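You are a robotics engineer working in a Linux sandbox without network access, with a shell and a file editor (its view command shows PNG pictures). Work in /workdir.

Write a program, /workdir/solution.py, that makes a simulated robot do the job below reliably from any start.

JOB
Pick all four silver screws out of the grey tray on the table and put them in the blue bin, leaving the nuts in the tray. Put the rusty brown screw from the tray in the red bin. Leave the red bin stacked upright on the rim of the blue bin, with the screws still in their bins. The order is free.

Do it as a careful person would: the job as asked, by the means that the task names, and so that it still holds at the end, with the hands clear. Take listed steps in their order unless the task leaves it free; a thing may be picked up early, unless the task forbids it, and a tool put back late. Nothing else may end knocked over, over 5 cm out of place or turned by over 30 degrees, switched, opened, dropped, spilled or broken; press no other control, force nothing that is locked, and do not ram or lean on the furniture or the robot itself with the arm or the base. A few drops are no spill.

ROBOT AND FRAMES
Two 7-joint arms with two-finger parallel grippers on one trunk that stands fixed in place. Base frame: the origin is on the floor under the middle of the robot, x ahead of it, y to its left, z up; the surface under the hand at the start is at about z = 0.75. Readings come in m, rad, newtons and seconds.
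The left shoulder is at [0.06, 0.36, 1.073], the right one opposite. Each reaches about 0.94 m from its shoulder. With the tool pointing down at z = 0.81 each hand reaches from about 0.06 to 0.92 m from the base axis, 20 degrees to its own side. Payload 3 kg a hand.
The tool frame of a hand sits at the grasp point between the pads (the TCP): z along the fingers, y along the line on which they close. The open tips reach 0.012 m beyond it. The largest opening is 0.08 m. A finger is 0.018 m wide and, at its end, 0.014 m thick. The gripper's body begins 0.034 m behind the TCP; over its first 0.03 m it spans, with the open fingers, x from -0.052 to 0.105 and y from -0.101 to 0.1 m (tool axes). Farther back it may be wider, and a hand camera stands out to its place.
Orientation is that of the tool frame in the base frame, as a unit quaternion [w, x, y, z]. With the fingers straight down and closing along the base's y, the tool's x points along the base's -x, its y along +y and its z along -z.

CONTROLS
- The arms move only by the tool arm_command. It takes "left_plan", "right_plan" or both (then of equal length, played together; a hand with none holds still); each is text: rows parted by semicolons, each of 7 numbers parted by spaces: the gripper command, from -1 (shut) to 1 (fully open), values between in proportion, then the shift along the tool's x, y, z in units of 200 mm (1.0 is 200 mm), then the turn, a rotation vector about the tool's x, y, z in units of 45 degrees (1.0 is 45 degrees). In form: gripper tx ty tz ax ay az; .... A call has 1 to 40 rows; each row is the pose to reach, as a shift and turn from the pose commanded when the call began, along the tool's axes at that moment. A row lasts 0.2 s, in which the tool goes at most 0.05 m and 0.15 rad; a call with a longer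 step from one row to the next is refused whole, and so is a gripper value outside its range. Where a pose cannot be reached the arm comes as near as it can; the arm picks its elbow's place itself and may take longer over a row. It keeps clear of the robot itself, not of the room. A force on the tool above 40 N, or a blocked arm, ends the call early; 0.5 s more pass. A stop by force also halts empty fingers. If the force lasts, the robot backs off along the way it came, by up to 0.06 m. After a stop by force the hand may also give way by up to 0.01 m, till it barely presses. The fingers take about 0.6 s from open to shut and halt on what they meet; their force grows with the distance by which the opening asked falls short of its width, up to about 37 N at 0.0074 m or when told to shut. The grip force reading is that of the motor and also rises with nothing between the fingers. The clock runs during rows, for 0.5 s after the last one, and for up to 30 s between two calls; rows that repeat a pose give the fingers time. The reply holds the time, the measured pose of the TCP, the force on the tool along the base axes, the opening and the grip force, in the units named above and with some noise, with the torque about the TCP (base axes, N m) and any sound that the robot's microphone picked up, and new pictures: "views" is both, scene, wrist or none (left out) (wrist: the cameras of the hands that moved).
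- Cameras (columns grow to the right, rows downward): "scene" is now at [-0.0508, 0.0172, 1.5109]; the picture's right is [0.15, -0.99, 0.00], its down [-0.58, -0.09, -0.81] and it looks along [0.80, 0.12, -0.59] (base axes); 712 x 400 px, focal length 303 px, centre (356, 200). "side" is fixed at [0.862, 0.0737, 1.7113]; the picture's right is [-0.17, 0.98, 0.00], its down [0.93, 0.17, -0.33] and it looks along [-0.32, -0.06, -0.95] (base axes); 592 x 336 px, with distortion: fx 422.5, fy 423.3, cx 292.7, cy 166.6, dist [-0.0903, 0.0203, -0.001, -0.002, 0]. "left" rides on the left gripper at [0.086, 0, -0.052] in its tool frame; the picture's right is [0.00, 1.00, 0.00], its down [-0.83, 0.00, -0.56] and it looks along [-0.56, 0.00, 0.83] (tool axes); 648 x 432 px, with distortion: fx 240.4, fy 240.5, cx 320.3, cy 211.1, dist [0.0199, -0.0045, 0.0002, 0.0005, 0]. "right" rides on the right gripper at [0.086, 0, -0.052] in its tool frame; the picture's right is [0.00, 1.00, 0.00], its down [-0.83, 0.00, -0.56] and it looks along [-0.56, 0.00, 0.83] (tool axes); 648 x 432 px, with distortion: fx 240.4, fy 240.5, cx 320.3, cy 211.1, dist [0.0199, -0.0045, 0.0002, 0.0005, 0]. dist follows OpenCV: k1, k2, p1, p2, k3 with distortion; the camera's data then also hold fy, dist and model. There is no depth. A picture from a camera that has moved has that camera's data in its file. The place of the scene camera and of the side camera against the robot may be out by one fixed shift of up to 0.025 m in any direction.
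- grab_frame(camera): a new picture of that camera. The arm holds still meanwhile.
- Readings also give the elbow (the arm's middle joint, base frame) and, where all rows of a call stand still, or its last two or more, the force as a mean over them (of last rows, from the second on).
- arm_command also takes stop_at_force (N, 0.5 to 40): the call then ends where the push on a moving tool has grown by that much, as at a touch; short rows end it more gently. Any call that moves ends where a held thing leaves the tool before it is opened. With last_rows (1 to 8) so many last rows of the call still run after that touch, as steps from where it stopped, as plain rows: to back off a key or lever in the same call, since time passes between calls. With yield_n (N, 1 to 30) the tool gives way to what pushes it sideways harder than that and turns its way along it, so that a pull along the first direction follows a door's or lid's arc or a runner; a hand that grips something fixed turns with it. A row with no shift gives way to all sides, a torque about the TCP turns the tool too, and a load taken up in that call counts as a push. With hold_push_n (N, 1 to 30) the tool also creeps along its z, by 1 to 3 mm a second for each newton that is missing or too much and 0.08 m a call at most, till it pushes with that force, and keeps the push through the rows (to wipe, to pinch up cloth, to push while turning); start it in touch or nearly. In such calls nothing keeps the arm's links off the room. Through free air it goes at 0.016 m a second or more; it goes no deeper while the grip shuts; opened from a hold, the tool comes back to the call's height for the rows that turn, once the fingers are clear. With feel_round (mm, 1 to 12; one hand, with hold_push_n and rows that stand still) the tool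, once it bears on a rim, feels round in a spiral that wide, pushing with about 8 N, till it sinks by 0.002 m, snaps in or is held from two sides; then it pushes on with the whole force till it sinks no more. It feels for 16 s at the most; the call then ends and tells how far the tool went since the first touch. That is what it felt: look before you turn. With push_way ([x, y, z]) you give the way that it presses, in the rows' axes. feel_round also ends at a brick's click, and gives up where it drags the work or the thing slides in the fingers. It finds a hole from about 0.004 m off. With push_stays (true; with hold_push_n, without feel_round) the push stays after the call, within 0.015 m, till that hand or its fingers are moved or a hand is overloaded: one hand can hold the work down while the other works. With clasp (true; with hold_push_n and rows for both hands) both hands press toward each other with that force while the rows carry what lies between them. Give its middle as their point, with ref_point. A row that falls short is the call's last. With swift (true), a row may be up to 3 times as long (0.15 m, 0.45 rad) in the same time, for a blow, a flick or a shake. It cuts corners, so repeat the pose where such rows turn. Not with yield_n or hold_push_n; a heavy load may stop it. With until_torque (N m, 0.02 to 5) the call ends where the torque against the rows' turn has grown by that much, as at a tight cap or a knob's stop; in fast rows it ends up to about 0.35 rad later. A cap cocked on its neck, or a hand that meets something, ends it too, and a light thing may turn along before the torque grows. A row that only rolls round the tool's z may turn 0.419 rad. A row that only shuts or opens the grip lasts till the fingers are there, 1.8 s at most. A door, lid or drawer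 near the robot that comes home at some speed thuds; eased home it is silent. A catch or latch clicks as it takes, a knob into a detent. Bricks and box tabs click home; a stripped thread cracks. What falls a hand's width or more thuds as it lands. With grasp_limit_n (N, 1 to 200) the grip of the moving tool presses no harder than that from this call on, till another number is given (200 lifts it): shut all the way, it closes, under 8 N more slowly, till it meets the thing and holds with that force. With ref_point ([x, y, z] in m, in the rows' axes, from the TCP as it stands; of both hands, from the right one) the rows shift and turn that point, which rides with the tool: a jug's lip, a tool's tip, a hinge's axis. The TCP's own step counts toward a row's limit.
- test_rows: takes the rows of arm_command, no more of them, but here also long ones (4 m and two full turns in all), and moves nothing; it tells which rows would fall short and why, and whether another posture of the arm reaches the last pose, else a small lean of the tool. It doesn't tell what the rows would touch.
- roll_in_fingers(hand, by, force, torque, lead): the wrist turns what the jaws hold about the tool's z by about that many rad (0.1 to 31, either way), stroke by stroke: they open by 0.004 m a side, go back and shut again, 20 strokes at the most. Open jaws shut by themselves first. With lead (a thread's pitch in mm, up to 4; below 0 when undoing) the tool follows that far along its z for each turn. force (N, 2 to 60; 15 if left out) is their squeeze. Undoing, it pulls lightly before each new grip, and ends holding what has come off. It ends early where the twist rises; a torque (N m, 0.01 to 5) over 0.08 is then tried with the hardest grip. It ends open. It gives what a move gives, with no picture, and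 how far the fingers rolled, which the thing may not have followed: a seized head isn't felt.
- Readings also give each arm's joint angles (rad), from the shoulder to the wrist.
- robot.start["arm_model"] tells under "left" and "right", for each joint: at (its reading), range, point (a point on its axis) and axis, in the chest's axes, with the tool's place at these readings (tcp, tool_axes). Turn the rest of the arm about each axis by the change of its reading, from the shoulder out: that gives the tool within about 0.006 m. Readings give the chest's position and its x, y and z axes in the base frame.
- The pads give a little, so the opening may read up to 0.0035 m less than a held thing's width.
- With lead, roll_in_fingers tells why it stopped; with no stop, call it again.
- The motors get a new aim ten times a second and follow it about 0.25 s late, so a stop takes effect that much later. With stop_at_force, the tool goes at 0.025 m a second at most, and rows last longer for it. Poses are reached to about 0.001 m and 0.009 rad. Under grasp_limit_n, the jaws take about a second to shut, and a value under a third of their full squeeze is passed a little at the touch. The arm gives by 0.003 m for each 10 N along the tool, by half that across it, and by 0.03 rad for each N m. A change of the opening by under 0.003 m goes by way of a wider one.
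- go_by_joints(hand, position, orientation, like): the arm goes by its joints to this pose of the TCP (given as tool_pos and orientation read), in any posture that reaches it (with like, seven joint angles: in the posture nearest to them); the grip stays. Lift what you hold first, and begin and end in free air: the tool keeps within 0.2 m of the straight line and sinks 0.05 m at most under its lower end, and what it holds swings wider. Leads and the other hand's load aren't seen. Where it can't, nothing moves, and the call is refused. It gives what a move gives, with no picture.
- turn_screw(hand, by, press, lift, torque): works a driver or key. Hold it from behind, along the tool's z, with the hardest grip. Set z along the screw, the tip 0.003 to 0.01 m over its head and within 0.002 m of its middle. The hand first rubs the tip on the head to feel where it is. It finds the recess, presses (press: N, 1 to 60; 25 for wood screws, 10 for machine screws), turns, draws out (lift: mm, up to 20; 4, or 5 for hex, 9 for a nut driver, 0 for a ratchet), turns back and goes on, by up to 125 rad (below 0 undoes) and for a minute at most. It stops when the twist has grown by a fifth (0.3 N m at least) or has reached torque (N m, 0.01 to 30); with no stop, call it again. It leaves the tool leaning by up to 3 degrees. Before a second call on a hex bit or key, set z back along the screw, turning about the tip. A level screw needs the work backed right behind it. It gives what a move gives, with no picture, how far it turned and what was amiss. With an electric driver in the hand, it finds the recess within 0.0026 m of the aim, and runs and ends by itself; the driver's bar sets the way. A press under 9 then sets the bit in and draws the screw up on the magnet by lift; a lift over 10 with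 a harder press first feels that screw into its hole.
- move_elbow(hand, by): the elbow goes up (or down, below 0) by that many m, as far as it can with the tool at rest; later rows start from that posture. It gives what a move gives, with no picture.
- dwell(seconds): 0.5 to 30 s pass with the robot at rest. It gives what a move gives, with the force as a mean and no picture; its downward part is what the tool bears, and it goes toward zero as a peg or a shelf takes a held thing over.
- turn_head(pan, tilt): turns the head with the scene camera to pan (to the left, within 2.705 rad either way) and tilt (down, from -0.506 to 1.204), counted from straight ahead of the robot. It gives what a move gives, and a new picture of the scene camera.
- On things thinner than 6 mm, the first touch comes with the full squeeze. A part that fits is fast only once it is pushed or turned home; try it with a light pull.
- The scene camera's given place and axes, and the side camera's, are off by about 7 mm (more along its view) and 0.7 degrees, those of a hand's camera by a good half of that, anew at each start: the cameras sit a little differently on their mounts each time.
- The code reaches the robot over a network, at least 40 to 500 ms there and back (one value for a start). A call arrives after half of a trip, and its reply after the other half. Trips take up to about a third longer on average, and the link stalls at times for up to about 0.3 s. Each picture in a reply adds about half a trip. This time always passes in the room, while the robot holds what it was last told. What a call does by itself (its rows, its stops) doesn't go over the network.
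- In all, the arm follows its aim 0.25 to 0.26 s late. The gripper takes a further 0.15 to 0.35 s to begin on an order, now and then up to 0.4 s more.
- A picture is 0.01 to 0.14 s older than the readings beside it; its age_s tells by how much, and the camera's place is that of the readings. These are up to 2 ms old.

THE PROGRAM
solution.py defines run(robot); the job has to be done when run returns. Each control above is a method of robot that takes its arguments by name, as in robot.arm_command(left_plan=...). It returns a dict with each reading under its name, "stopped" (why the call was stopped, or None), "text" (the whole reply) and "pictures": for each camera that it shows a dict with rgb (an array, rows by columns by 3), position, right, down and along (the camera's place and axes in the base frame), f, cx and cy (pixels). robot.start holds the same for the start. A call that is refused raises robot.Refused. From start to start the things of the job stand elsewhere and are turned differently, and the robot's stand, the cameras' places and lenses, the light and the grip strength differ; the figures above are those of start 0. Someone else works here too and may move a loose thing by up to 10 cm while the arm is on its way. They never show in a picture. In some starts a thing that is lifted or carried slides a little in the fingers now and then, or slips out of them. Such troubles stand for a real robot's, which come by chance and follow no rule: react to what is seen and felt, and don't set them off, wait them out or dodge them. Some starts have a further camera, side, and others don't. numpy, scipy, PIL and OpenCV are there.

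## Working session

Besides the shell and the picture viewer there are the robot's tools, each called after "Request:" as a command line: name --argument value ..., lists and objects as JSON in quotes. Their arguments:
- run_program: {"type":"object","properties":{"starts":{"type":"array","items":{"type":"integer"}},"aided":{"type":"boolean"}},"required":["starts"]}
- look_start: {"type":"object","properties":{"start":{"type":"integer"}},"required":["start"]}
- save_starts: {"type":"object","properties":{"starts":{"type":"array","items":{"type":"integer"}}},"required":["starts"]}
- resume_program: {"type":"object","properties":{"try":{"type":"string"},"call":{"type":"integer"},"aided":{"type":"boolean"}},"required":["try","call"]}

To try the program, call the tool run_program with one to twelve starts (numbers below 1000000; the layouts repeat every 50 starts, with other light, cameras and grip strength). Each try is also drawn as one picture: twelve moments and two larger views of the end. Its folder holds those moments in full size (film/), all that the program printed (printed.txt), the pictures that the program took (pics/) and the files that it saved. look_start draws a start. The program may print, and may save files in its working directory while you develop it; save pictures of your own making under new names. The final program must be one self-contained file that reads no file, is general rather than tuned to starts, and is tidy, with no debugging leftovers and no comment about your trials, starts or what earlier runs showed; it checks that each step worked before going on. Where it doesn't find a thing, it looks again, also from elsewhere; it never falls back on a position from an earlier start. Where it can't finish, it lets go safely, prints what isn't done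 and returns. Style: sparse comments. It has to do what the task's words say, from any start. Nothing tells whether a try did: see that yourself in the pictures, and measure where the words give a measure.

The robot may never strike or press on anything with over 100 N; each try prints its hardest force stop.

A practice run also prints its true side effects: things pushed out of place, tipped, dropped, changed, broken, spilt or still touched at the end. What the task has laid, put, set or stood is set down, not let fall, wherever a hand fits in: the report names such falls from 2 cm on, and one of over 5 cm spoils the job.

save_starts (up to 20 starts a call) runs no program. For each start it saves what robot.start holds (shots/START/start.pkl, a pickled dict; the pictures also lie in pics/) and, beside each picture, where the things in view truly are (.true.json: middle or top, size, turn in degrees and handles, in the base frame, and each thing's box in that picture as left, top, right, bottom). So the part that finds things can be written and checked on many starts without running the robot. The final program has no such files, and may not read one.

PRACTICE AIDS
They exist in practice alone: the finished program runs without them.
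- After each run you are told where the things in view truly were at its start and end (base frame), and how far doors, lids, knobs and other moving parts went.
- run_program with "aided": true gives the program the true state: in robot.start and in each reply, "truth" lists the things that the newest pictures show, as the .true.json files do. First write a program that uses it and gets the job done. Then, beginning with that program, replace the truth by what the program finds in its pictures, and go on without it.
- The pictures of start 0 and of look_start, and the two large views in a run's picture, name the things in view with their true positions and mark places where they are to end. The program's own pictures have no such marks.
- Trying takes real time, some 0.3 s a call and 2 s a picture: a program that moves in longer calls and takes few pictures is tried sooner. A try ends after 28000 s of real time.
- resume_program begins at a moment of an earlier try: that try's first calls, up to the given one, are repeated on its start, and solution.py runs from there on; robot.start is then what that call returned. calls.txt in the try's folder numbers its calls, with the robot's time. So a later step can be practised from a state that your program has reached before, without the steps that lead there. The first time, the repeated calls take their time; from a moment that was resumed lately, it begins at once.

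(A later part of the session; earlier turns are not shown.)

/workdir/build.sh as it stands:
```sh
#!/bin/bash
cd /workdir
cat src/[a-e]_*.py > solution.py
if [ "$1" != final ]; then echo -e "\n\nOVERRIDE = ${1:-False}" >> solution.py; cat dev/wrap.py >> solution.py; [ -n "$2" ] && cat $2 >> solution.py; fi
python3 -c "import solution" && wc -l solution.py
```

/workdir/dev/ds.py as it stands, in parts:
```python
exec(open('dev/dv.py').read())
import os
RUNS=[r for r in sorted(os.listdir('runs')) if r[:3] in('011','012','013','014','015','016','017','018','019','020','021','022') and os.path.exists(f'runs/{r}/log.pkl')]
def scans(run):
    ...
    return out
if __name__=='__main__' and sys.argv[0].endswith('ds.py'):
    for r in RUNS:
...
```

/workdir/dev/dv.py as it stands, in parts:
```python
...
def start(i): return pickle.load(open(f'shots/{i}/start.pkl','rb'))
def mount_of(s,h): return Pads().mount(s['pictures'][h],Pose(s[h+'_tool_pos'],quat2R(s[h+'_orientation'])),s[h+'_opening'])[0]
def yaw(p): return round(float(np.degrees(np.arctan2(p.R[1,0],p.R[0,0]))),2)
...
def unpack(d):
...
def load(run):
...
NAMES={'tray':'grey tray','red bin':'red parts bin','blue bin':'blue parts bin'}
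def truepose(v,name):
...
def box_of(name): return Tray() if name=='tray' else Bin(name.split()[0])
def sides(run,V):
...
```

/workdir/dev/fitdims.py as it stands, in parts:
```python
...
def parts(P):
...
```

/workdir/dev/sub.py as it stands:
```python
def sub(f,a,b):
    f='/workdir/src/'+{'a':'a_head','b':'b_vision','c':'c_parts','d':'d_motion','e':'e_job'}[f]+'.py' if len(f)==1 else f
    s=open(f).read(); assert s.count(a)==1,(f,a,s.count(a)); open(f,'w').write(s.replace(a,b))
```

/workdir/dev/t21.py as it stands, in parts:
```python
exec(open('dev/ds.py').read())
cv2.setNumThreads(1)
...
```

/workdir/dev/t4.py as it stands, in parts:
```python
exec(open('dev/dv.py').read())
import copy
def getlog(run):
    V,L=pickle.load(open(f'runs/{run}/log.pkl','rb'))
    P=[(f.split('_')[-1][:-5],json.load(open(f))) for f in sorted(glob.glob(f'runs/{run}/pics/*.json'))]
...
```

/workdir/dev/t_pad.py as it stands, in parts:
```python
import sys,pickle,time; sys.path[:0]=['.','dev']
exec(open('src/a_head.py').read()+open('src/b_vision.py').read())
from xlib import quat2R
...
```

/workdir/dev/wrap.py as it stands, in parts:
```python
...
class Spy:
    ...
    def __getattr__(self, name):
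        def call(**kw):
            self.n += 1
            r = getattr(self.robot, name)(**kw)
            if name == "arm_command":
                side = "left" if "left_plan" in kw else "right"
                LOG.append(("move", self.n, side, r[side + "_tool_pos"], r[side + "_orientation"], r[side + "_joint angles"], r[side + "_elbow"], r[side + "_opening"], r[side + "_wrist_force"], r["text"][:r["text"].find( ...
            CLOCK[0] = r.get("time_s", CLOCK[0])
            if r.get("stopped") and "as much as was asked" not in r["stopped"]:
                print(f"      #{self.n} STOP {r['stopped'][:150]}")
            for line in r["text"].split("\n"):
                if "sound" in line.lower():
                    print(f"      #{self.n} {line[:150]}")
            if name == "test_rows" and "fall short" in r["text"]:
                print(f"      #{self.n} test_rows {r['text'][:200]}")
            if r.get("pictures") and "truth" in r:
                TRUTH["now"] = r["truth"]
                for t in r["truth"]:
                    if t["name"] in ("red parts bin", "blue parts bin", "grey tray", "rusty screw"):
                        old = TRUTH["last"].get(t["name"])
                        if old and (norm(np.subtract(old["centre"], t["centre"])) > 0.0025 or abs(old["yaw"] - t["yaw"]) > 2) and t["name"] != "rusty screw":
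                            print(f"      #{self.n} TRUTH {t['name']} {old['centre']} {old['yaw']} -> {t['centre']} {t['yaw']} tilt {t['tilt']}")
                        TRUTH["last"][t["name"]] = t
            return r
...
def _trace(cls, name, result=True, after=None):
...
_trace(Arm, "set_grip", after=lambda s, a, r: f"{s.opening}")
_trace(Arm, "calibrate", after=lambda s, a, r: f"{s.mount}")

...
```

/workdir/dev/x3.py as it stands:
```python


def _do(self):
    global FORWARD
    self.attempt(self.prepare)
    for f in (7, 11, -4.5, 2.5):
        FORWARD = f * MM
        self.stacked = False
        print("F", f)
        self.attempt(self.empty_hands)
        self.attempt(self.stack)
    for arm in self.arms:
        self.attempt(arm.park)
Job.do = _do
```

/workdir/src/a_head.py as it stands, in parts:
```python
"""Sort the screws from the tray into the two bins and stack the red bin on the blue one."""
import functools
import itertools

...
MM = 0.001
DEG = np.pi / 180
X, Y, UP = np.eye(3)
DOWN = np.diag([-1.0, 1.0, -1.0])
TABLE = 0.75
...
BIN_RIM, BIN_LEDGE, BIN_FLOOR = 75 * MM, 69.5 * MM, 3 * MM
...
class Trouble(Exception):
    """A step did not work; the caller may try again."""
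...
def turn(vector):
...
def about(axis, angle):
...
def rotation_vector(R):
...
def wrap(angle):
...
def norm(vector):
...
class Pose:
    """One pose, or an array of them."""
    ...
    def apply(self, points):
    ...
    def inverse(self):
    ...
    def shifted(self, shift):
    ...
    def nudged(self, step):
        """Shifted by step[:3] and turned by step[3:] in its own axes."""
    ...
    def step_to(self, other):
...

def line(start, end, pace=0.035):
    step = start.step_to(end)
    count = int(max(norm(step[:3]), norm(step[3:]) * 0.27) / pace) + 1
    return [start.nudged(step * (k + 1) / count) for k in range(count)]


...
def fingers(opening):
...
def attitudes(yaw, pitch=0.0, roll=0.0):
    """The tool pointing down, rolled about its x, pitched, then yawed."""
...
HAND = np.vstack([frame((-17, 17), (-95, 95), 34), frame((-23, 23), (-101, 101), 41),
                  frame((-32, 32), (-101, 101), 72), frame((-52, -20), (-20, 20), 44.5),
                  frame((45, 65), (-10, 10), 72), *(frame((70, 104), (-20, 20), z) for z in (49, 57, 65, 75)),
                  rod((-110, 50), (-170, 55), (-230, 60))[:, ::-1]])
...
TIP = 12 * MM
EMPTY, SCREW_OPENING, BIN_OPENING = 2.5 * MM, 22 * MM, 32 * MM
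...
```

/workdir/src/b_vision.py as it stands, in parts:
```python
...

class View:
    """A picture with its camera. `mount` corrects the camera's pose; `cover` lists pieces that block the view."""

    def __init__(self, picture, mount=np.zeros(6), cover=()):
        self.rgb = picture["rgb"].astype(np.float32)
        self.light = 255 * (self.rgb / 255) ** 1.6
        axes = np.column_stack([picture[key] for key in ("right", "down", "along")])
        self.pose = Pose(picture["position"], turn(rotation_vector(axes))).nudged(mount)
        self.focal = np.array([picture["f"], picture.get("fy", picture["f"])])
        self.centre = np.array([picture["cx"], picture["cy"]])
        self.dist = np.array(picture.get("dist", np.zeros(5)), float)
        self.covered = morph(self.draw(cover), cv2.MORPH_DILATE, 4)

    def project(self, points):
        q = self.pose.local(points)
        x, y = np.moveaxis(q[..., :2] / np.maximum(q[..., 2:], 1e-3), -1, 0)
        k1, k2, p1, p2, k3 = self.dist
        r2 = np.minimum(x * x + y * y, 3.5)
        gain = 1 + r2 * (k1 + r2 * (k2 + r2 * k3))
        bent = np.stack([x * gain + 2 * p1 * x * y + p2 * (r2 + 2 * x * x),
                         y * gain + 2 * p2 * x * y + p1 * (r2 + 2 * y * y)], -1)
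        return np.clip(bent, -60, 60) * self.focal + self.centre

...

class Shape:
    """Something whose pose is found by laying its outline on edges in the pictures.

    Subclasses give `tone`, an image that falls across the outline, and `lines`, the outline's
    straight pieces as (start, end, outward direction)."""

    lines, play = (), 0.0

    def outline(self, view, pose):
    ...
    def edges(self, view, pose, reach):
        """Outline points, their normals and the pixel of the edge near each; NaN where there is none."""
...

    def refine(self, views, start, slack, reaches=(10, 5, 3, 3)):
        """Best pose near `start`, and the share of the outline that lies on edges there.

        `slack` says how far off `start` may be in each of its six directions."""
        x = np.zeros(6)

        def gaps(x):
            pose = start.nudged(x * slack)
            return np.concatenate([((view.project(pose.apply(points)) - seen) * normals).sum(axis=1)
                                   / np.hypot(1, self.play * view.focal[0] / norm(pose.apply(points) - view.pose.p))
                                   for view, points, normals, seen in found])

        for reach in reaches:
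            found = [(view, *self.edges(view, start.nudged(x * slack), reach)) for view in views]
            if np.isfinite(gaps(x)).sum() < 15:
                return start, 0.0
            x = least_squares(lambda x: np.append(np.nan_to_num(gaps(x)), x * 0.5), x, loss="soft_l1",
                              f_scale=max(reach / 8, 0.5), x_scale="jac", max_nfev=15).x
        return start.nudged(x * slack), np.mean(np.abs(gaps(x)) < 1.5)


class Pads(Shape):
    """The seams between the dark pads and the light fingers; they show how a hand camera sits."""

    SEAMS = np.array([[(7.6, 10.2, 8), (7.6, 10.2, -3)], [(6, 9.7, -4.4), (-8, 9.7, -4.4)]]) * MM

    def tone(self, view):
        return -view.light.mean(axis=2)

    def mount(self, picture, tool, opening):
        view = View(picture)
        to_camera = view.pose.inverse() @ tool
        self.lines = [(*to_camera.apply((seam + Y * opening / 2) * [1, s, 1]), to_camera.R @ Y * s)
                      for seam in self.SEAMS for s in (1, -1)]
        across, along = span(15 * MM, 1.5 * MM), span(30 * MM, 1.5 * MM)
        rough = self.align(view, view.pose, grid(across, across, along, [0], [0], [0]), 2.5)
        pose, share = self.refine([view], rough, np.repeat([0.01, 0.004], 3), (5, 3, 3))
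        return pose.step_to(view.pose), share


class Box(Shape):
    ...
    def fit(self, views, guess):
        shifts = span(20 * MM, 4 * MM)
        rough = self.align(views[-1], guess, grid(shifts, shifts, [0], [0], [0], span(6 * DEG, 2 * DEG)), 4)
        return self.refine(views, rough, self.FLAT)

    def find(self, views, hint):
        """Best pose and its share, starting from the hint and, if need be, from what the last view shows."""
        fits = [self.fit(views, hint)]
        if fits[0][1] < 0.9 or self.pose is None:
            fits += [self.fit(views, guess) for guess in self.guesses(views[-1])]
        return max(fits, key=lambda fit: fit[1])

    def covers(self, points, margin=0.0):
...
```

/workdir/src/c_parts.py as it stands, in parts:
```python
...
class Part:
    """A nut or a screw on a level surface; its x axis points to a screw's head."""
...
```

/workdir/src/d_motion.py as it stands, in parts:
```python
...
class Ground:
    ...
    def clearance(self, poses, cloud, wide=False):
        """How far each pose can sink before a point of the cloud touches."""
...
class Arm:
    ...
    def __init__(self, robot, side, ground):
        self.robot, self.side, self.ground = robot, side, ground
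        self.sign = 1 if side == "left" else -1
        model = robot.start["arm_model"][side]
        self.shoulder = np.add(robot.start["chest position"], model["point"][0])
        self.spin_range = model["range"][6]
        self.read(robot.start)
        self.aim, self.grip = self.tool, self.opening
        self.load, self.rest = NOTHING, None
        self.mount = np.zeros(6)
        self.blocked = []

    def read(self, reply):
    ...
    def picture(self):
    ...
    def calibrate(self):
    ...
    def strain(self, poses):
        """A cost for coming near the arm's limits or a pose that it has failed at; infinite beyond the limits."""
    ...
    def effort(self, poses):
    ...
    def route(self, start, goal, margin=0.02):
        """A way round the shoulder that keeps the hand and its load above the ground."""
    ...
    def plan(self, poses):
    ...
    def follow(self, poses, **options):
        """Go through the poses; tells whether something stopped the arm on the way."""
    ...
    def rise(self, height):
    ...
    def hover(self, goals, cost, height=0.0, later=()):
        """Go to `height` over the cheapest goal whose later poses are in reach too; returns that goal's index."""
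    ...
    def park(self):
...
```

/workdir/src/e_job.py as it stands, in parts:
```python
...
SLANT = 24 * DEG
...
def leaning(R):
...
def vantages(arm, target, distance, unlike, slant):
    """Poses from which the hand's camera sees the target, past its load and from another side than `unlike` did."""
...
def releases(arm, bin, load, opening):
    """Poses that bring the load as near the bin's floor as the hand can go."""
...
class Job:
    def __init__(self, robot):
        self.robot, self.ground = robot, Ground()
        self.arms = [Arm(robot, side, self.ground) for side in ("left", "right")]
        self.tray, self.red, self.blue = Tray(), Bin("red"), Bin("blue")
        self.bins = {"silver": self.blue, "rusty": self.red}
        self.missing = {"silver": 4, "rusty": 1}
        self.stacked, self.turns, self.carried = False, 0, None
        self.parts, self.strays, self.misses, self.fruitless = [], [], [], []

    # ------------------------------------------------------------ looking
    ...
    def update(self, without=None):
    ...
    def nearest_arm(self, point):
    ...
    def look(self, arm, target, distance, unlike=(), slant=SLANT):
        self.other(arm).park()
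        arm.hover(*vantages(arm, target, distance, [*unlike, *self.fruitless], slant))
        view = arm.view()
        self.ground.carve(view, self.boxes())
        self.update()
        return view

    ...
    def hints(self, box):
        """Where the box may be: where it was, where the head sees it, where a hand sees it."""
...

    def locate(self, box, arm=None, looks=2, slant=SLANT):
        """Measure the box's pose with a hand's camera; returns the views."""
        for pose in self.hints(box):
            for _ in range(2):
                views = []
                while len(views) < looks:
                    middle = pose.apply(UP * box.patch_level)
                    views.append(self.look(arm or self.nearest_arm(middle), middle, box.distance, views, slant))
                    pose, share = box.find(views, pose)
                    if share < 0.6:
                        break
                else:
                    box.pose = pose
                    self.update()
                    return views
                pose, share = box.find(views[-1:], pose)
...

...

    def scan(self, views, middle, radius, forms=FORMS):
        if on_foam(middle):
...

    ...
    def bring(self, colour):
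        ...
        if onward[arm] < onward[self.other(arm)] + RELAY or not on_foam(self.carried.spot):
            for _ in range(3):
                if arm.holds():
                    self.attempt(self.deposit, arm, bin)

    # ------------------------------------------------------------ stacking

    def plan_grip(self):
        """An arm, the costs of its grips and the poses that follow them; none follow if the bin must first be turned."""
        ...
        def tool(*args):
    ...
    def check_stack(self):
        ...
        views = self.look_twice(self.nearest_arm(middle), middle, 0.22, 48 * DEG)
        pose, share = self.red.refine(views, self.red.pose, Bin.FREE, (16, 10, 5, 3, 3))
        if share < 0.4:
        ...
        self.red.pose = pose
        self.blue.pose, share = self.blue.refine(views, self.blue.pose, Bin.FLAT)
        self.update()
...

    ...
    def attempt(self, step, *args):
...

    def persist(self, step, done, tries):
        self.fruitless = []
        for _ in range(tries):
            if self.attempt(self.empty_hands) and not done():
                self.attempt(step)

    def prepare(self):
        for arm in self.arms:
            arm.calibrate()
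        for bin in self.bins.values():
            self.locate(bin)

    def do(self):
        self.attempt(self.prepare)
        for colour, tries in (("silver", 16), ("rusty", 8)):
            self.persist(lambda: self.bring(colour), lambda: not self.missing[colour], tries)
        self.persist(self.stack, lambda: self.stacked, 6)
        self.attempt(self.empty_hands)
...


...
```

```bash
cd /workdir && sed -i "s/'021','022')/'021','022','023','024','025','026','027','028','029','030')/" dev/ds.py && cat > dev/t27.py <<'E'
exec(open('dev/ds.py').read())
cv2.setNumThreads(1)
PIV=np.array([0,0.018,0.098])
def swing(r): R=turn(r); return Pose(PIV-R@PIV,R)
def tune(b,views,start,sig=.005):
    x=np.zeros(6); base=[v.pose for v in views]
    def setx(x):
        for v,p in zip(views,base): v.pose=p@swing(x[3:]*sig)
        return start.nudged([x[0]*.02,x[1]*.02,0,0,0,x[2]*.1])
    def gaps(x):
        pose=setx(x)
        return np.concatenate([((v.project(pose.apply(p))-s)*n).sum(1)/np.hypot(1,b.play*v.focal[0]/norm(pose.apply(p)-v.pose.p)) for v,p,n,s in found])
    for reach in (5,3,3):
        pose=setx(x); found=[(v,*b.edges(v,pose,reach)) for v in views]
        x=least_squares(lambda x:np.append(np.nan_to_num(gaps(x)),x*[.5,.5,.5,2,2,2]),x,loss='soft_l1',f_scale=max(reach/8,.5),x_scale='jac',max_nfev=15).x
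    sh=np.mean(np.abs(gaps(x))<1.5); pose=setx(x)
    for v,p in zip(views,base): v.pose=p
    return pose,sh,x[3:]*sig
if __name__=='__main__':
  for r in [r for r in RUNS if r[:3] in('016','020','022','024')][int(sys.argv[1])::2]:
    V,L=pickle.load(open(f'runs/{r}/log.pkl','rb')); seen=set(); S=sides(r,V); out={}
    for e in L:
        if e[0]=='refine' and e[4][0][2]<.76 and e[5]>.5 and tuple(e[2]) not in seen and len(e[2])==(3 if e[1]=='tray' else 2):
            seen.add(tuple(e[2])); vs=[unpack(V[i]) for i in e[2]]; P=truepose(vs[-1],e[1]); b=box_of(e[1])
            if P is None or norm(P.p-e[4][0])>.01 or len(seen)>5: continue
            p,s,rot=tune(b,vs,Pose(*e[4]))
            out.setdefault(S[e[2][0]][0],[]).append(f"{e[1][0]} {e[5]:.2f}>{s:.2f} e{norm(P.p-e[4][0])*1e3:.1f}>{norm(P.p-p.p)*1e3:.1f} {np.round(rot*1e3).astype(int).tolist()}".replace(', ',','))
    for k,a in out.items(): print(r[4:].replace('start',''),k,' | '.join(a))
E
python3 - <<'E'
import numpy as np
c=np.array([0,0,.002])-np.array([86,0,-52])*1e-3
print([c@np.array(a) for a in ([0,1,0],[-.83,0,-.56],[-.56,0,.83])])
E
sed -i 's/PIV=np.array(\[0,0.018,0.098\])/PIV=np.array([0,0.041,0.093])/' dev/t27.py; (python3 dev/t27.py 0 > v/o0.txt & python3 dev/t27.py 1 > v/o1.txt; wait); cat v/o0.txt v/o1.txt
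```

```text
[np.float64(0.0), np.float64(0.041139999999999996), np.float64(0.09298000000000001)]
19 l b 0.85>0.91 e1.7>1.0 [-1,2,5] | r 0.86>0.92 e1.6>1.2 [-4,1,0] | b 0.92>0.97 e1.2>0.9 [1,1,4] | r 0.97>0.97 e0.5>0.5 [-2,2,1]
53 l b 0.91>0.94 e1.1>1.1 [1,4,1] | r 0.99>0.98 e0.7>0.6 [0,2,0] | b 0.95>0.99 e0.8>0.3 [4,0,4] | r 1.00>1.00 e0.2>0.3 [0,1,1]
53 r t 0.96>0.98 e0.9>0.7 [2,1,0]
64 l b 0.91>0.94 e0.3>0.9 [3,1,1] | r 0.92>0.99 e1.0>0.9 [5,0,0] | b 0.91>0.92 e0.3>0.6 [4,-8,4] | r 0.91>0.98 e0.7>0.7 [7,-1,-2]
0 l b 0.93>0.97 e1.5>1.4 [1,0,0] | r 0.98>0.98 e0.9>0.9 [1,-2,-1] | b 0.90>0.90 e1.0>1.0 [4,-2,-2] | r 0.98>1.00 e0.5>0.6 [2,0,0]
2 l b 0.90>0.95 e0.3>0.6 [0,2,1] | r 0.99>1.00 e0.2>0.2 [0,3,0] | b 0.90>0.88 e0.5>0.3 [3,2,2] | r 0.99>1.00 e0.2>0.1 [0,3,2]
5 l b 0.62>0.98 e1.5>0.5 [-12,1,1] | r 0.58>0.99 e1.2>1.0 [-11,1,0] | r 0.65>0.99 e1.5>0.4 [-11,8,1] | b 0.66>0.93 e0.8>0.6 [-11,2,5]
5 l b 0.66>0.98 e1.7>0.5 [-12,1,1] | r 0.62>0.98 e1.3>1.0 [-10,1,0] | b 0.65>0.94 e0.9>0.8 [-11,1,9] | r 0.58>0.97 e1.1>0.6 [-13,8,1]
7 l b 0.99>1.00 e1.0>0.9 [-1,5,1] | r 0.87>0.98 e0.7>0.2 [1,6,1] | b 0.97>0.97 e0.4>0.4 [2,0,1] | r 0.94>0.95 e0.8>0.8 [0,5,0]
110 l b 0.97>0.98 e0.6>0.5 [0,2,0] | r 0.97>0.95 e0.8>0.6 [1,1,1] | t 0.98>0.99 e0.7>0.7 [-1,0,1] | b 1.00>0.99 e0.3>0.4 [0,-2,-1] | r 0.98>0.98 e1.2>1.2 [-1,1,0]
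114 l b 0.92>0.97 e1.8>1.2 [-3,5,3] | r 0.99>0.99 e0.5>0.2 [-1,2,1] | b 0.97>0.99 e0.8>0.7 [-3,4,0] | r 0.99>0.99 e0.7>0.6 [-3,1,1]
20 l b 0.90>0.96 e1.8>1.2 [-3,2,1] | r 0.98>0.97 e1.6>1.0 [-2,4,0] | t 0.80>0.98 e1.6>1.4 [-7,7,-4] | b 0.90>0.96 e1.0>1.0 [0,1,2] | r 0.94>0.96 e0.7>0.6 [-2,0,0]
63 l b 0.91>0.92 e1.3>1.5 [-1,2,1] | r 0.82>0.81 e0.3>1.2 [4,-3,0] | b 0.89>0.97 e0.7>1.5 [-4,1,8] | r 0.76>0.95 e1.0>0.6 [-9,1,1]
68 l b 0.85>0.93 e0.9>1.0 [4,-1,0]
68 r r 0.97>1.00 e1.1>1.0 [4,3,1] | t 0.96>0.99 e0.6>0.5 [3,2,1] | t 0.88>0.95 e0.4>0.2 [2,2,0] | t 0.92>0.96 e0.4>0.8 [1,2,1]
1 l b 0.89>1.00 e0.6>0.3 [-3,0,0] | r 0.93>0.94 e0.7>0.6 [-1,1,1] | b 0.84>0.91 e0.9>1.6 [0,-7,-2] | r 0.97>1.00 e0.4>0.6 [-1,3,1]
4 l b 0.92>0.97 e0.9>0.9 [2,2,0] | r 0.93>0.98 e0.4>0.7 [1,4,1] | b 0.91>0.98 e1.1>0.8 [4,1,3] | r 0.86>0.96 e0.6>0.6 [5,3,1]
68 l b 0.85>0.92 e0.8>0.9 [4,0,0] | b 0.89>0.94 e0.4>0.5 [-1,0,0]
68 r r 0.97>0.99 e1.0>0.9 [5,3,1] | t 0.97>0.99 e0.6>0.6 [3,3,1] | r 0.93>1.00 e0.8>0.6 [7,8,1]
6 l b 0.89>0.90 e2.3>2.1 [-1,1,1] | r 0.95>0.94 e0.3>1.0 [0,4,1] | t 0.96>0.95 e1.4>1.0 [-3,2,0] | b 0.95>0.99 e0.7>0.5 [-2,3,1] | r 0.82>0.88 e0.2>0.7 [-7,0,4]
8 l b 0.91>0.97 e1.2>0.5 [-6,2,0] | r 0.88>1.00 e0.8>0.7 [-6,1,1] | t 0.75>0.97 e1.2>1.0 [-10,1,-1] | b 0.90>0.91 e0.3>0.3 [-4,0,1] | r 0.90>1.00 e0.4>0.8 [-8,1,1]
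112 l b 0.93>0.97 e1.1>0.6 [-4,1,1] | r 0.96>0.97 e0.5>0.4 [-2,2,4] | b 0.99>0.99 e0.6>0.5 [-2,1,0]
112 r t 0.78>0.94 e1.4>0.9 [3,7,0]
```

```bash
cd /workdir && cp -r src src_023 && python3 - <<'E'
import sys; sys.path.insert(0,'dev')
from sub import sub
sub('a','''import functools
''','''import copy
import functools
''')
sub('b','''class View:
    """A picture with its camera. `mount` corrects the camera's pose; `cover` lists pieces that block the view."""

    def __init__(self, picture, mount=np.zeros(6), cover=()):''','''def tilt_about_pads(angles):
    """A turn of a hand's camera that leaves the finger pads where they are in its picture."""
    pads, R = np.array([0, 41, 93]) * MM, turn(angles)
    return Pose(pads - R @ pads, R)


class View:
    """A picture with its camera. `mount` corrects the camera's pose; `cover` lists pieces that block the view."""

    def __init__(self, picture, mount=SAME, cover=()):''')
sub('b','''turn(rotation_vector(axes))).nudged(mount)''','''turn(rotation_vector(axes))) @ mount''')
sub('b','''    def project(self, points):''','''    def tilted(self, angles):
        other = copy.copy(self)
        other.pose = self.pose @ tilt_about_pads(angles)
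        return other

    def project(self, points):''')
sub('a','''def line(start''','''SAME = Pose(np.zeros(3), np.eye(3))


def line(start''')
s=open('src/b_vision.py').read()
a=s.index('    def refine(self'); b=s.index('class Pads')
s=s[:a]+'''    def refine(self, views, start, slack, reaches=(10, 5, 3, 3), sway=0.0):
        """Best pose near `start`, the share of the outline that lies on edges there, and the camera's tilt.

        `slack` says how far off `start` may be in each of its six directions, `sway` the same of the tilt."""
        x = np.zeros(9)

        def state(x):
            return start.nudged(x[:6] * slack), [view.tilted(x[6:] * sway) for view in views]

        def gaps(x):
            pose, tilted = state(x)
            return np.concatenate([((view.project(pose.apply(points)) - seen) * normals).sum(axis=1)
                                   / np.hypot(1, self.play * view.focal[0] / norm(pose.apply(points) - view.pose.p))
                                   for view, (points, normals, seen) in zip(tilted, found)])

        for reach in reaches:
            pose, tilted = state(x)
            found = [self.edges(view, pose, reach) for view in tilted]
            if np.isfinite(gaps(x)).sum() < 15:
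                return Fit(start, 0.0, np.zeros(3))
            x = least_squares(lambda x: np.append(np.nan_to_num(gaps(x)), x * 0.5), x, loss="soft_l1",
                              f_scale=max(reach / 8, 0.5), x_scale="jac", max_nfev=15).x
        return Fit(state(x)[0], np.mean(np.abs(gaps(x)) < 1.5), x[6:] * sway)


'''+s[b:]
open('src/b_vision.py','w').write(s)
sub('b','''class Shape:''','''Fit = collections.namedtuple("Fit", "pose share tilt")


class Shape:''')
sub('a','''import copy
''','''import collections
import copy
''')
sub('b','''        pose, share = self.refine([view], rough, np.repeat([0.01, 0.004], 3), (5, 3, 3))
        return pose.step_to(view.pose), share''','''        fit = self.refine([view], rough, np.repeat([0.01, 0.004], 3), (5, 3, 3))
        return fit.pose.inverse() @ view.pose, fit.share''')
sub('b','''        return self.refine(views, rough, self.FLAT)''','''        return self.refine(views, rough, self.FLAT, sway=0.0012 * (len(views) > 1))''')
sub('b','''        """Best pose and its share, starting''','''        """The best fit, starting''')
sub('b','''        if fits[0][1] < 0.9 or''','''        if fits[0].share < 0.9 or''')
sub('b','''key=lambda fit: fit[1])''','''key=lambda fit: fit.share)''')
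sub('d','''        self.mount = np.zeros(6)
''','''        self.mount, self.tilts = SAME, 0
''')
sub('d','''        for _ in range(3):
            mount, share = Pads().mount(self.picture(), self.tool, self.opening)
            if share > 0.8:
                self.mount = mount
                return
        raise Trouble(f"the {self.side} camera does not show the finger pads")
''','''        best = 0.0
        for _ in range(3):
            mount, share = Pads().mount(self.picture(), self.tool, self.opening)
            if share > max(best, 0.6):
                self.mount, best = mount, share
            if share > 0.9:
                return
            self.park()
        raise Trouble(f"the {self.side} camera does not show the finger pads well")

    def learn_tilt(self, angles):
        self.tilts += 1
        self.mount = self.mount @ tilt_about_pads(angles / self.tilts)
''')
s=open('src/e_job.py').read()
a=s.index('    def locate(self'); b=s.index('    def scan(self')
s=s[:a]+'''    def measure(self, box, pose, arm, looks, slant):
        """Fit the box to one view after another, till there are enough or it does not fit."""
        views = []
        for _ in range(looks):
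            views.append(self.look(arm, pose.apply(UP * box.patch_level), box.distance, views, slant))
            fit = box.find(views, pose)
            pose = fit.pose
            if fit.share < 0.6:
                break
        return fit, views

    def locate(self, box, arm=None, looks=2, slant=SLANT):
        """Measure the box's pose with a hand's camera; returns the views."""
        for pose in self.hints(box):
            for _ in range(2):
                looker = arm or self.nearest_arm(pose.p)
                fit, views = self.measure(box, pose, looker, looks, slant)
                if fit.share >= 0.6:
                    if looks > 1:
                        looker.learn_tilt(fit.tilt)
                    box.pose = fit.pose
                    self.update()
                    return [view.tilted(fit.tilt) for view in views]
                pose, share, _ = box.find(views[-1:], fit.pose)
                if share < 0.4:
                    break
        raise Trouble(f"the {box.name} was not found")

    def confirm(self, arm, bin, goal):
        """A last look from just above a bin; returns the goal, moved along with the bin."""
        fit = bin.refine([arm.view()], bin.pose, bin.FLAT, (5, 3))
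        if fit.share < 0.4 or norm(fit.pose.p - bin.pose.p) > 6 * MM:
            raise Trouble(f"the {bin.name} has moved")
        return fit.pose @ bin.pose.inverse() @ goal

'''+s[b:]
open('src/e_job.py','w').write(s)
sub('e','''        pose, share = self.red.refine(''','''        pose, share, _ = self.red.refine(''')
sub('e','''        self.blue.pose, share = self.blue.refine(''','''        self.blue.pose, share, _ = self.blue.refine(''')
sub('e','''        self.stacked, self.turns, self.carried = False, 0, None
''','''        self.stacked, self.turns, self.carried = False, 0, None
        self.looks_left = 0
''')
sub('e','''        self.other(arm).park()
        arm.hover(*vantages(''','''        self.looks_left -= 1
        self.other(arm).park()
        arm.hover(*vantages(''')
sub('e','''    def persist(self, step, done, tries):
        self.fruitless = []
        for _ in range(tries):
            if self.attempt(self.empty_hands) and not done():
                self.attempt(step)

    def prepare(self):
        for arm in self.arms:
            arm.calibrate()
        for bin in self.bins.values():
            self.locate(bin)

    def do(self):
        self.attempt(self.prepare)
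''','''    def persist(self, step, done, tries):
        self.fruitless, self.looks_left = [], 7 * tries
        for _ in range(tries):
            if self.attempt(self.empty_hands) and not done() and self.looks_left > 0:
                self.attempt(step)

    def do(self):
        for arm in self.arms:
            self.attempt(arm.calibrate)
        for bin in self.bins.values():
            self.attempt(self.locate, bin)
''')
sub('e','''lambda: self.stacked, 6)''','''lambda: self.stacked, 8)''')
sub('dev/wrap.py','''f"{s.mount}")''','''f"{SAME.step_to(s.mount) * 1000}")
_trace(Arm, "learn_tilt", after=lambda s, a, r: f"{rotation_vector(s.mount.R) * 1000}")''')
sub('dev/wrap.py','''            self.n += 1
''','''            self.n += 1
            if self.n > 750:
                raise RuntimeError("practice cap on calls")
''')
sub('dev/dv.py','''def mount_of''','''def _mount_of''')
E
sed -i 's/self.attempt(self.prepare)/[a.calibrate() for a in self.arms]; [self.locate(b) for b in self.bins.values()]/' dev/x3.py
cat > dev/t28.py <<'E'
exec(open('dev/ds.py').read())
cv2.setNumThreads(1)
rng=np.random.default_rng(0); R={}
for r in [r for r in RUNS if r[:3] in('020','022','024')][int(sys.argv[1])::2]:
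    V,L=pickle.load(open(f'runs/{r}/log.pkl','rb')); seen=set()
    for e in L:
        if e[0]=='refine' and e[4][0][2]<.76 and e[5]>.5 and tuple(e[2]) not in seen and len(e[2])==(3 if e[1]=='tray' else 2):
            seen.add(tuple(e[2])); vs=[unpack(V[i]) for i in e[2]]; P=truepose(vs[-1],e[1]); b=box_of(e[1])
            if P is None or norm(P.p-e[4][0])>.01 or len(seen)>3: continue
            b.pose=P; a=rng.uniform(0,7); out=[]
            for k in (0,.012):
                ws=[v.tilted(np.array([np.cos(a),np.sin(a),0])*k) for v in vs]; t=time.time()
                f1=b.find(ws[:1],P.nudged([.01,.01,0,0,0,.03])); f=b.find(ws,f1.pose)
                out+=[f1.share,f.share,norm(f.pose.p-P.p)*1e3,norm(f.tilt)*1e3,time.time()-t]
            R.setdefault(e[1],[]).append(out)
for k,a in R.items():
    a=np.array(a); print(k,len(a),'min',a.min(0).round(2),'\n      max',a.max(0).round(2))
E
./build.sh False && (python3 dev/t28.py 0 > v/o0.txt & python3 dev/t28.py 1 > v/o1.txt; wait); cat v/o0.txt v/o1.txt
```

```text
1537 solution.py
blue bin 7 min [ 0.94  0.96  0.46  0.98  0.2   0.98  0.96  0.45 11.34  0.21] 
      max [ 1.    1.    1.37 12.57  0.23  1.    1.    1.36 23.7   0.24]
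red bin 8 min [0.93 0.97 0.17 1.67 0.21 0.97 0.97 0.16 8.75 0.21] 
      max [ 1.    1.    1.01 13.6   0.24  1.    1.    1.   22.72  0.24]
tray 1 min [ 1.    0.99  0.73  1.14  0.36  1.    0.99  0.74 12.56  0.36] 
      max [ 1.    0.99  0.73  1.14  0.36  1.    0.99  0.74 12.56  0.36]
blue bin 6 min [0.91 0.91 0.25 1.34 0.21 0.91 0.91 0.27 8.06 0.22] 
      max [ 0.98  0.99  2.13  6.57  0.23  0.98  1.    2.12 18.44  0.23]
red bin 6 min [0.94 0.94 0.43 1.99 0.2  0.93 0.94 0.5  6.92 0.21] 
      max [ 0.99  1.    1.1   6.01  0.22  1.    1.    1.11 17.84  0.23]
tray 3 min [ 0.98  0.96  0.63  3.95  0.33  0.87  0.95  0.63 15.    0.33] 
      max [ 0.98  0.99  1.05 10.14  0.35  0.99  0.99  1.07 22.02  0.34]
```

```bash
cd /workdir && grep -A9 "\] deposit" runs/024_start114/trace.txt | grep -v "find \|refine\|scan\|plan_pick\|^--\|pick" | cut -c1-190; grep -c set_down runs/024_start114/trace.txt
```

```text
[139s] deposit (left, blue bin)
    feel left ([0.8751 0.1545 0.8014] yaw 167.1 p/r 20.0/-0.0, 3) -> False at [0.874  0.1543 0.8019] yaw 166.9 p/r 20.2/-0.0 F [-0.9, -1.0, 0.2]
    set_grip left (0.0220) -> 0.0221
    change (v15, v17) 154
[277s] deposit (left, blue bin)
    feel left ([0.8751 0.1543 0.8014] yaw 167.1 p/r 20.0/-0.0, 3) -> False at [0.8754 0.1536 0.8015] yaw 167.5 p/r 20.0/-0.2 F [-0.2, -1.3, -0.6]
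    set_grip left (0.0220) -> 0.0217
    change (v25, v27) 226
[333s] deposit (left, blue bin)
    feel left ([0.8747 0.1544 0.8014] yaw 167.1 p/r 20.0/-0.0, 3) -> False at [0.8749 0.1538 0.8016] yaw 167.3 p/r 19.8/-0.2 F [0.0, -0.9, 0.6]
    set_grip left (0.0220) -> 0.022
    change (v31, v33) 162
[456s] deposit (left, blue bin)
    feel left ([0.8754 0.1541 0.8014] yaw 167.1 p/r 20.0/-0.0, 3) -> False at [0.8742 0.1553 0.8007] yaw 167.2 p/r 19.9/-0.1 F [-0.4, 0.0, 0.2]
    set_grip left (0.0220) -> 0.0221
    change (v41, v43) 511
[525s] deposit (right, red bin)
    feel right ([0.3067 0.111  0.7778] yaw -166.0 p/r 10.0/-7.9, 3) -> False at [0.3067 0.112  0.7776] yaw -166.0 p/r 10.2/-7.7 F [-0.1, -1.1, -0.5]
    set_grip right (0.0220) -> 0.0218
    change (v47, v49) 321
[549s] stack ()
3
```

```bash
cd /workdir && cat dev/summ.py | head -20; cat > dev/t29.py <<'E'
exec(open('dev/dv.py').read())
class Rob:
    def __init__(s,st): s.start=st
def world(i):
    s=start(i); J=Job(Rob(s)); T={}
    for f in glob.glob(f'shots/{i}/pics/*.true.json'):
        d=json.load(open(f)); d=d if isinstance(d,list) else d.get('things',d.get('truth'))
        for t in d: T[t['name']]=t
    for b in (J.tray,J.red,J.blue):
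        t=T[NAMES[b.name]]; b.pose=Pose([*t['centre'][:2],TABLE],about(UP,(t['yaw']-90)*DEG*(b is not J.tray)))
    J.ground.unknown[:]=TABLE; J.update(); return J
LOAD=np.vstack(Part.SCREW)[::2]+[4*MM,0,8*MM]
def fall(poses,bin): return poses.apply(LOAD)[...,2].mean(axis=1)-TABLE-BIN_FLOOR-4.5*MM
if __name__=='__main__':
  rng=np.random.default_rng(0)
  for i in range(30):
    J=world(i); arm=J.arms[0]; bin=J.blue; t=time.time()
    poses,cost=releases(arm,bin,LOAD,SCREW_OPENING); k=cost.argmin(); f0=fall(poses,bin)[k]; t=time.time()-t
    if f0<.019: print(i,round(f0*1e3),end=' | '); continue
    n=150000; R=bin.pose.R@attitudes(rng.integers(0,72,n)*5*DEG,rng.uniform(-.7,.7,n),rng.uniform(-.6,.6,n))
    spots=bin.pose.apply(np.column_stack([rng.uniform(-40,50,n),rng.uniform(-20,20,n),np.zeros(n)])*MM+UP*.03)
    P=Pose(spots-R[...,2]*TIP,R); P=P[np.isfinite(arm.strain(P))]
    P.p[:,2]-=arm.ground.clearance(P,np.vstack([HAND,LOAD]+fingers(SCREW_OPENING)))-2.5*MM
    f=fall(P,bin); c=np.maximum(f-.01,0)/.003+(leaning(P.R)/(20*DEG))**2+arm.effort(P); j=c.argmin()
    def d(p): q=bin.pose.inverse()@p; return f"{(q.p*1e3).round()} {Rotation.from_matrix(q.R@DOWN).as_euler('ZYX',degrees=True).round()}"
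    print(f"\n{i} x{bin.pose.p[0]} now {f0*1e3:.0f} c{cost[k]:.1f} {d(poses[k])} t{t:.2f} best {f[j]*1e3:.0f} c{c[j]:.1f} {d(P[j])} lowest {f[np.isfinite(c)].min()*1e3:.0f}")
E
python3 dev/t29.py
```

```text
0 11 | 1 11 | 2 11 | 3 11 | 4 11 | 5 11 | 6 11 | 7 11 | 8 11 | 9 11 | 10 11 | 11 11 | 12 11 | 13 11 | 
14 x0.89 now 33 c8.7 [-33.   5.  51.] [ 45. -20.  -0.] t0.02 best 33 c9.5 [-25.   1.  51.] [ 55. -18.  -0.] lowest 33
15 11 | 16 11 | 17 11 | cat: dev/summ.py: No such file or directory
Traceback (most recent call last):
  File "/workdir/dev/t29.py", line 17, in <module>
    J=world(i); arm=J.arms[0]; bin=J.blue; t=time.time()
  File "/workdir/dev/t29.py", line 10, in world
    t=T[NAMES[b.name]]; b.pose=Pose([*t['centre'][:2],TABLE],about(UP,(t['yaw']-90)*DEG*(b is not J.tray)))
      ~^^^^^^^^^^^^^^^
KeyError: 'grey tray'
```

```bash
cd /workdir && cat > dev/t30.py <<'E'
__name__='x'
exec(open('dev/t29.py').read())
D=[]
for i in range(30):
    T={}
    for f in glob.glob(f'shots/{i}/pics/*.true.json'):
        d=json.load(open(f)); d=d if isinstance(d,list) else d.get('things',d.get('truth'))
        for t in d: T[t['name']]=t
    b=T['blue parts bin']['centre']; D.append((round(float(np.hypot(b[0]-.06,b[1]-.36)),2),i,b[0],b[1]))
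print(sorted(D)[-9:])
J=world(14); arm=J.arms[0]; bin=J.blue; J.tray.pose=None; J.red.pose=None
for r in (.82,.86,.88,.9):
    out=[]
    for y in range(0,360,20):
        bin.pose=Pose([.06+r*np.cos(.27),.36-r*np.sin(.27),TABLE],about(UP,y*DEG)); J.update()
        poses,cost=releases(arm,bin,LOAD,SCREW_OPENING); k=cost.argmin() if len(cost) else None
        out.append(round(fall(poses,bin)[k]*1e3) if k is not None and np.isfinite(cost[k]) else None)
    print(r,out)
E
python3 dev/t30.py
```

```text
[(0.71, 21, 0.773, 0.309), (0.72, 8, 0.777, 0.465), (0.72, 15, 0.779, 0.315), (0.73, 5, 0.761, 0.164), (0.78, 4, 0.827, 0.224), (0.78, 19, 0.804, 0.136), (0.81, 26, 0.841, 0.158), (0.82, 3, 0.859, 0.184), (0.86, 14, 0.89, 0.123)]
0.82 [30, 30, 17, 17, 11, 11, 11, 11, 11, 11, 11, 11, 11, 11, 17, 26, 30, 30]
0.86 [33, 33, 33, 33, 29, 18, 15, 15, 18, 15, 15, 18, 18, 33, 33, 33, 33, 33]
0.88 [42, 33, 37, 37, 37, 35, 18, 20, 22, 21, 20, 23, 37, 37, 37, 37, 33, 42]
0.9 [44, 44, 44, 44, 43, 39, 35, 28, 28, 27, 30, 35, 40, None, None, 44, 44, None]
```

```bash
cd /workdir && python3 - <<'E'
import sys; sys.path.insert(0,'dev')
from sub import sub
sub('e','''def releases(arm, bin, load, opening):''','''def fall(poses, load, bin):
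    """How far a screw would fall to the bin's floor."""
    return poses.apply(load)[..., 2].mean(axis=-1) - bin.pose.p[2] - BIN_FLOOR - Part.REST["lying"][1]


def releases(arm, bin, load, opening):''')
sub('e','''    fall = poses.apply(load)[..., 2].min(axis=1, initial=np.inf) - bin.pose.p[2] - BIN_FLOOR
    cost = np.maximum(fall - 0.01, 0) / 0.003 + (leaning(poses.R) / (20 * DEG)) ** 2 + arm.effort(poses)
    return poses, np.where(fall < 0.042, cost, np.inf)''','''    height = fall(poses, load, bin)
    cost = np.maximum(height - 0.011, 0) / 0.003 + (leaning(poses.R) / (20 * DEG)) ** 2 + arm.effort(poses)
    return poses, np.where(height < HIGHEST_FALL - 2 * MM, cost, np.inf)''')
sub('e','''        if arm.tool.apply(arm.load)[:, 2].min() > bin.pose.p[2] + BIN_FLOOR + 0.044:''','''        if fall(arm.tool, arm.load, bin) > HIGHEST_FALL:''')
sub('e','''SLANT = 24 * DEG
''','''SLANT = 24 * DEG
HIGHEST_FALL = 0.047
''')
sub('e','''UP[None] * TIP, SCREW_OPENING''','''UP[None] * 8 * MM, SCREW_OPENING''')
E
cat > dev/x4.py <<'E'


N = collections.Counter()
RNG = np.random.default_rng(int(time.time()))


def _off(r):
    return about(UP, RNG.uniform(0, 7)) @ X * r


def _drop(arm):
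    grip, arm.grip = arm.grip, 0.04
    arm.robot.arm_command(**arm.plan([arm.aim] * 4))
    arm.grip = grip
    arm.robot.arm_command(**arm.plan([arm.aim] * 4))
    print("DROP", arm.aim.p.round(2))


_deposit, _pick, _take, _place = Job.deposit, Job.pick, Job.take_red, Job.place_red
def deposit(self, arm, bin):
    N["d"] += 1
    if N["d"] == 1:
        way = arm.route(arm.aim, Pose(bin.pose.p + UP * 0.16, arm.aim.R))
        over = [i for i, p in enumerate(way) if not self.tray.covers(p.p, 0.02) and not bin.covers(p.p, 0.01)]
        arm.follow(way[:(over[0] if over and RNG.random() < 0.7 else len(way) // 3) + 1])
        _drop(arm)
    if N["d"] == 4:
        bin.pose = bin.pose.shifted(_off(0.09)); self.update(); print("MOVED blue")
    return _deposit(self, arm, bin)
def pick(self, screw):
    N["p"] += 1
    if N["p"] == 4:
        self.parts.remove(screw)
        d = self.tray.pose.p - screw.spot; d[2] = 0
        screw = Part(screw.form, screw.yaw, screw.spot + _off(0.04) + d * 0.3, screw.score, screw.colour)
        self.parts.append(screw); print("MOVED screw")
    return _pick(self, screw)
_plan_grip = Job.plan_grip
def plan_grip(self):
    N["g"] += 1
    if N["g"] == 1:
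        self.red.pose = self.red.pose.shifted(_off(0.06)); self.update(); print("MOVED red")
    return _plan_grip(self)
def place(self, arm):
    N["s"] += 1
    if N["s"] == 1:
        arm.rise(0.03)
        _drop(arm)
    if N["s"] == 2:
        self.blue.pose = self.blue.pose.shifted(_off(0.07)); self.update(); print("MOVED blue")
    return _place(self, arm)
Job.deposit, Job.pick, Job.plan_grip, Job.place_red = deposit, pick, plan_grip, place
E
sed -i 's/\[-400:\]/[-700:]/' dev/wrap.py; ./build.sh False dev/x4.py && python3 dev/t29.py 2>&1 | head -2 && python3 dev/t16.py 0 9 022 | tail -2
```

```text
1595 solution.py
Traceback (most recent call last):
  File "/workdir/dev/t29.py", line 18, in <module>
survey 5 true [('022_start5', 'l', 0.69), ('022_start5', 'l', 0.71), ('022_start5', 's', 0.72)] err 1.3 
     false 0 []
```

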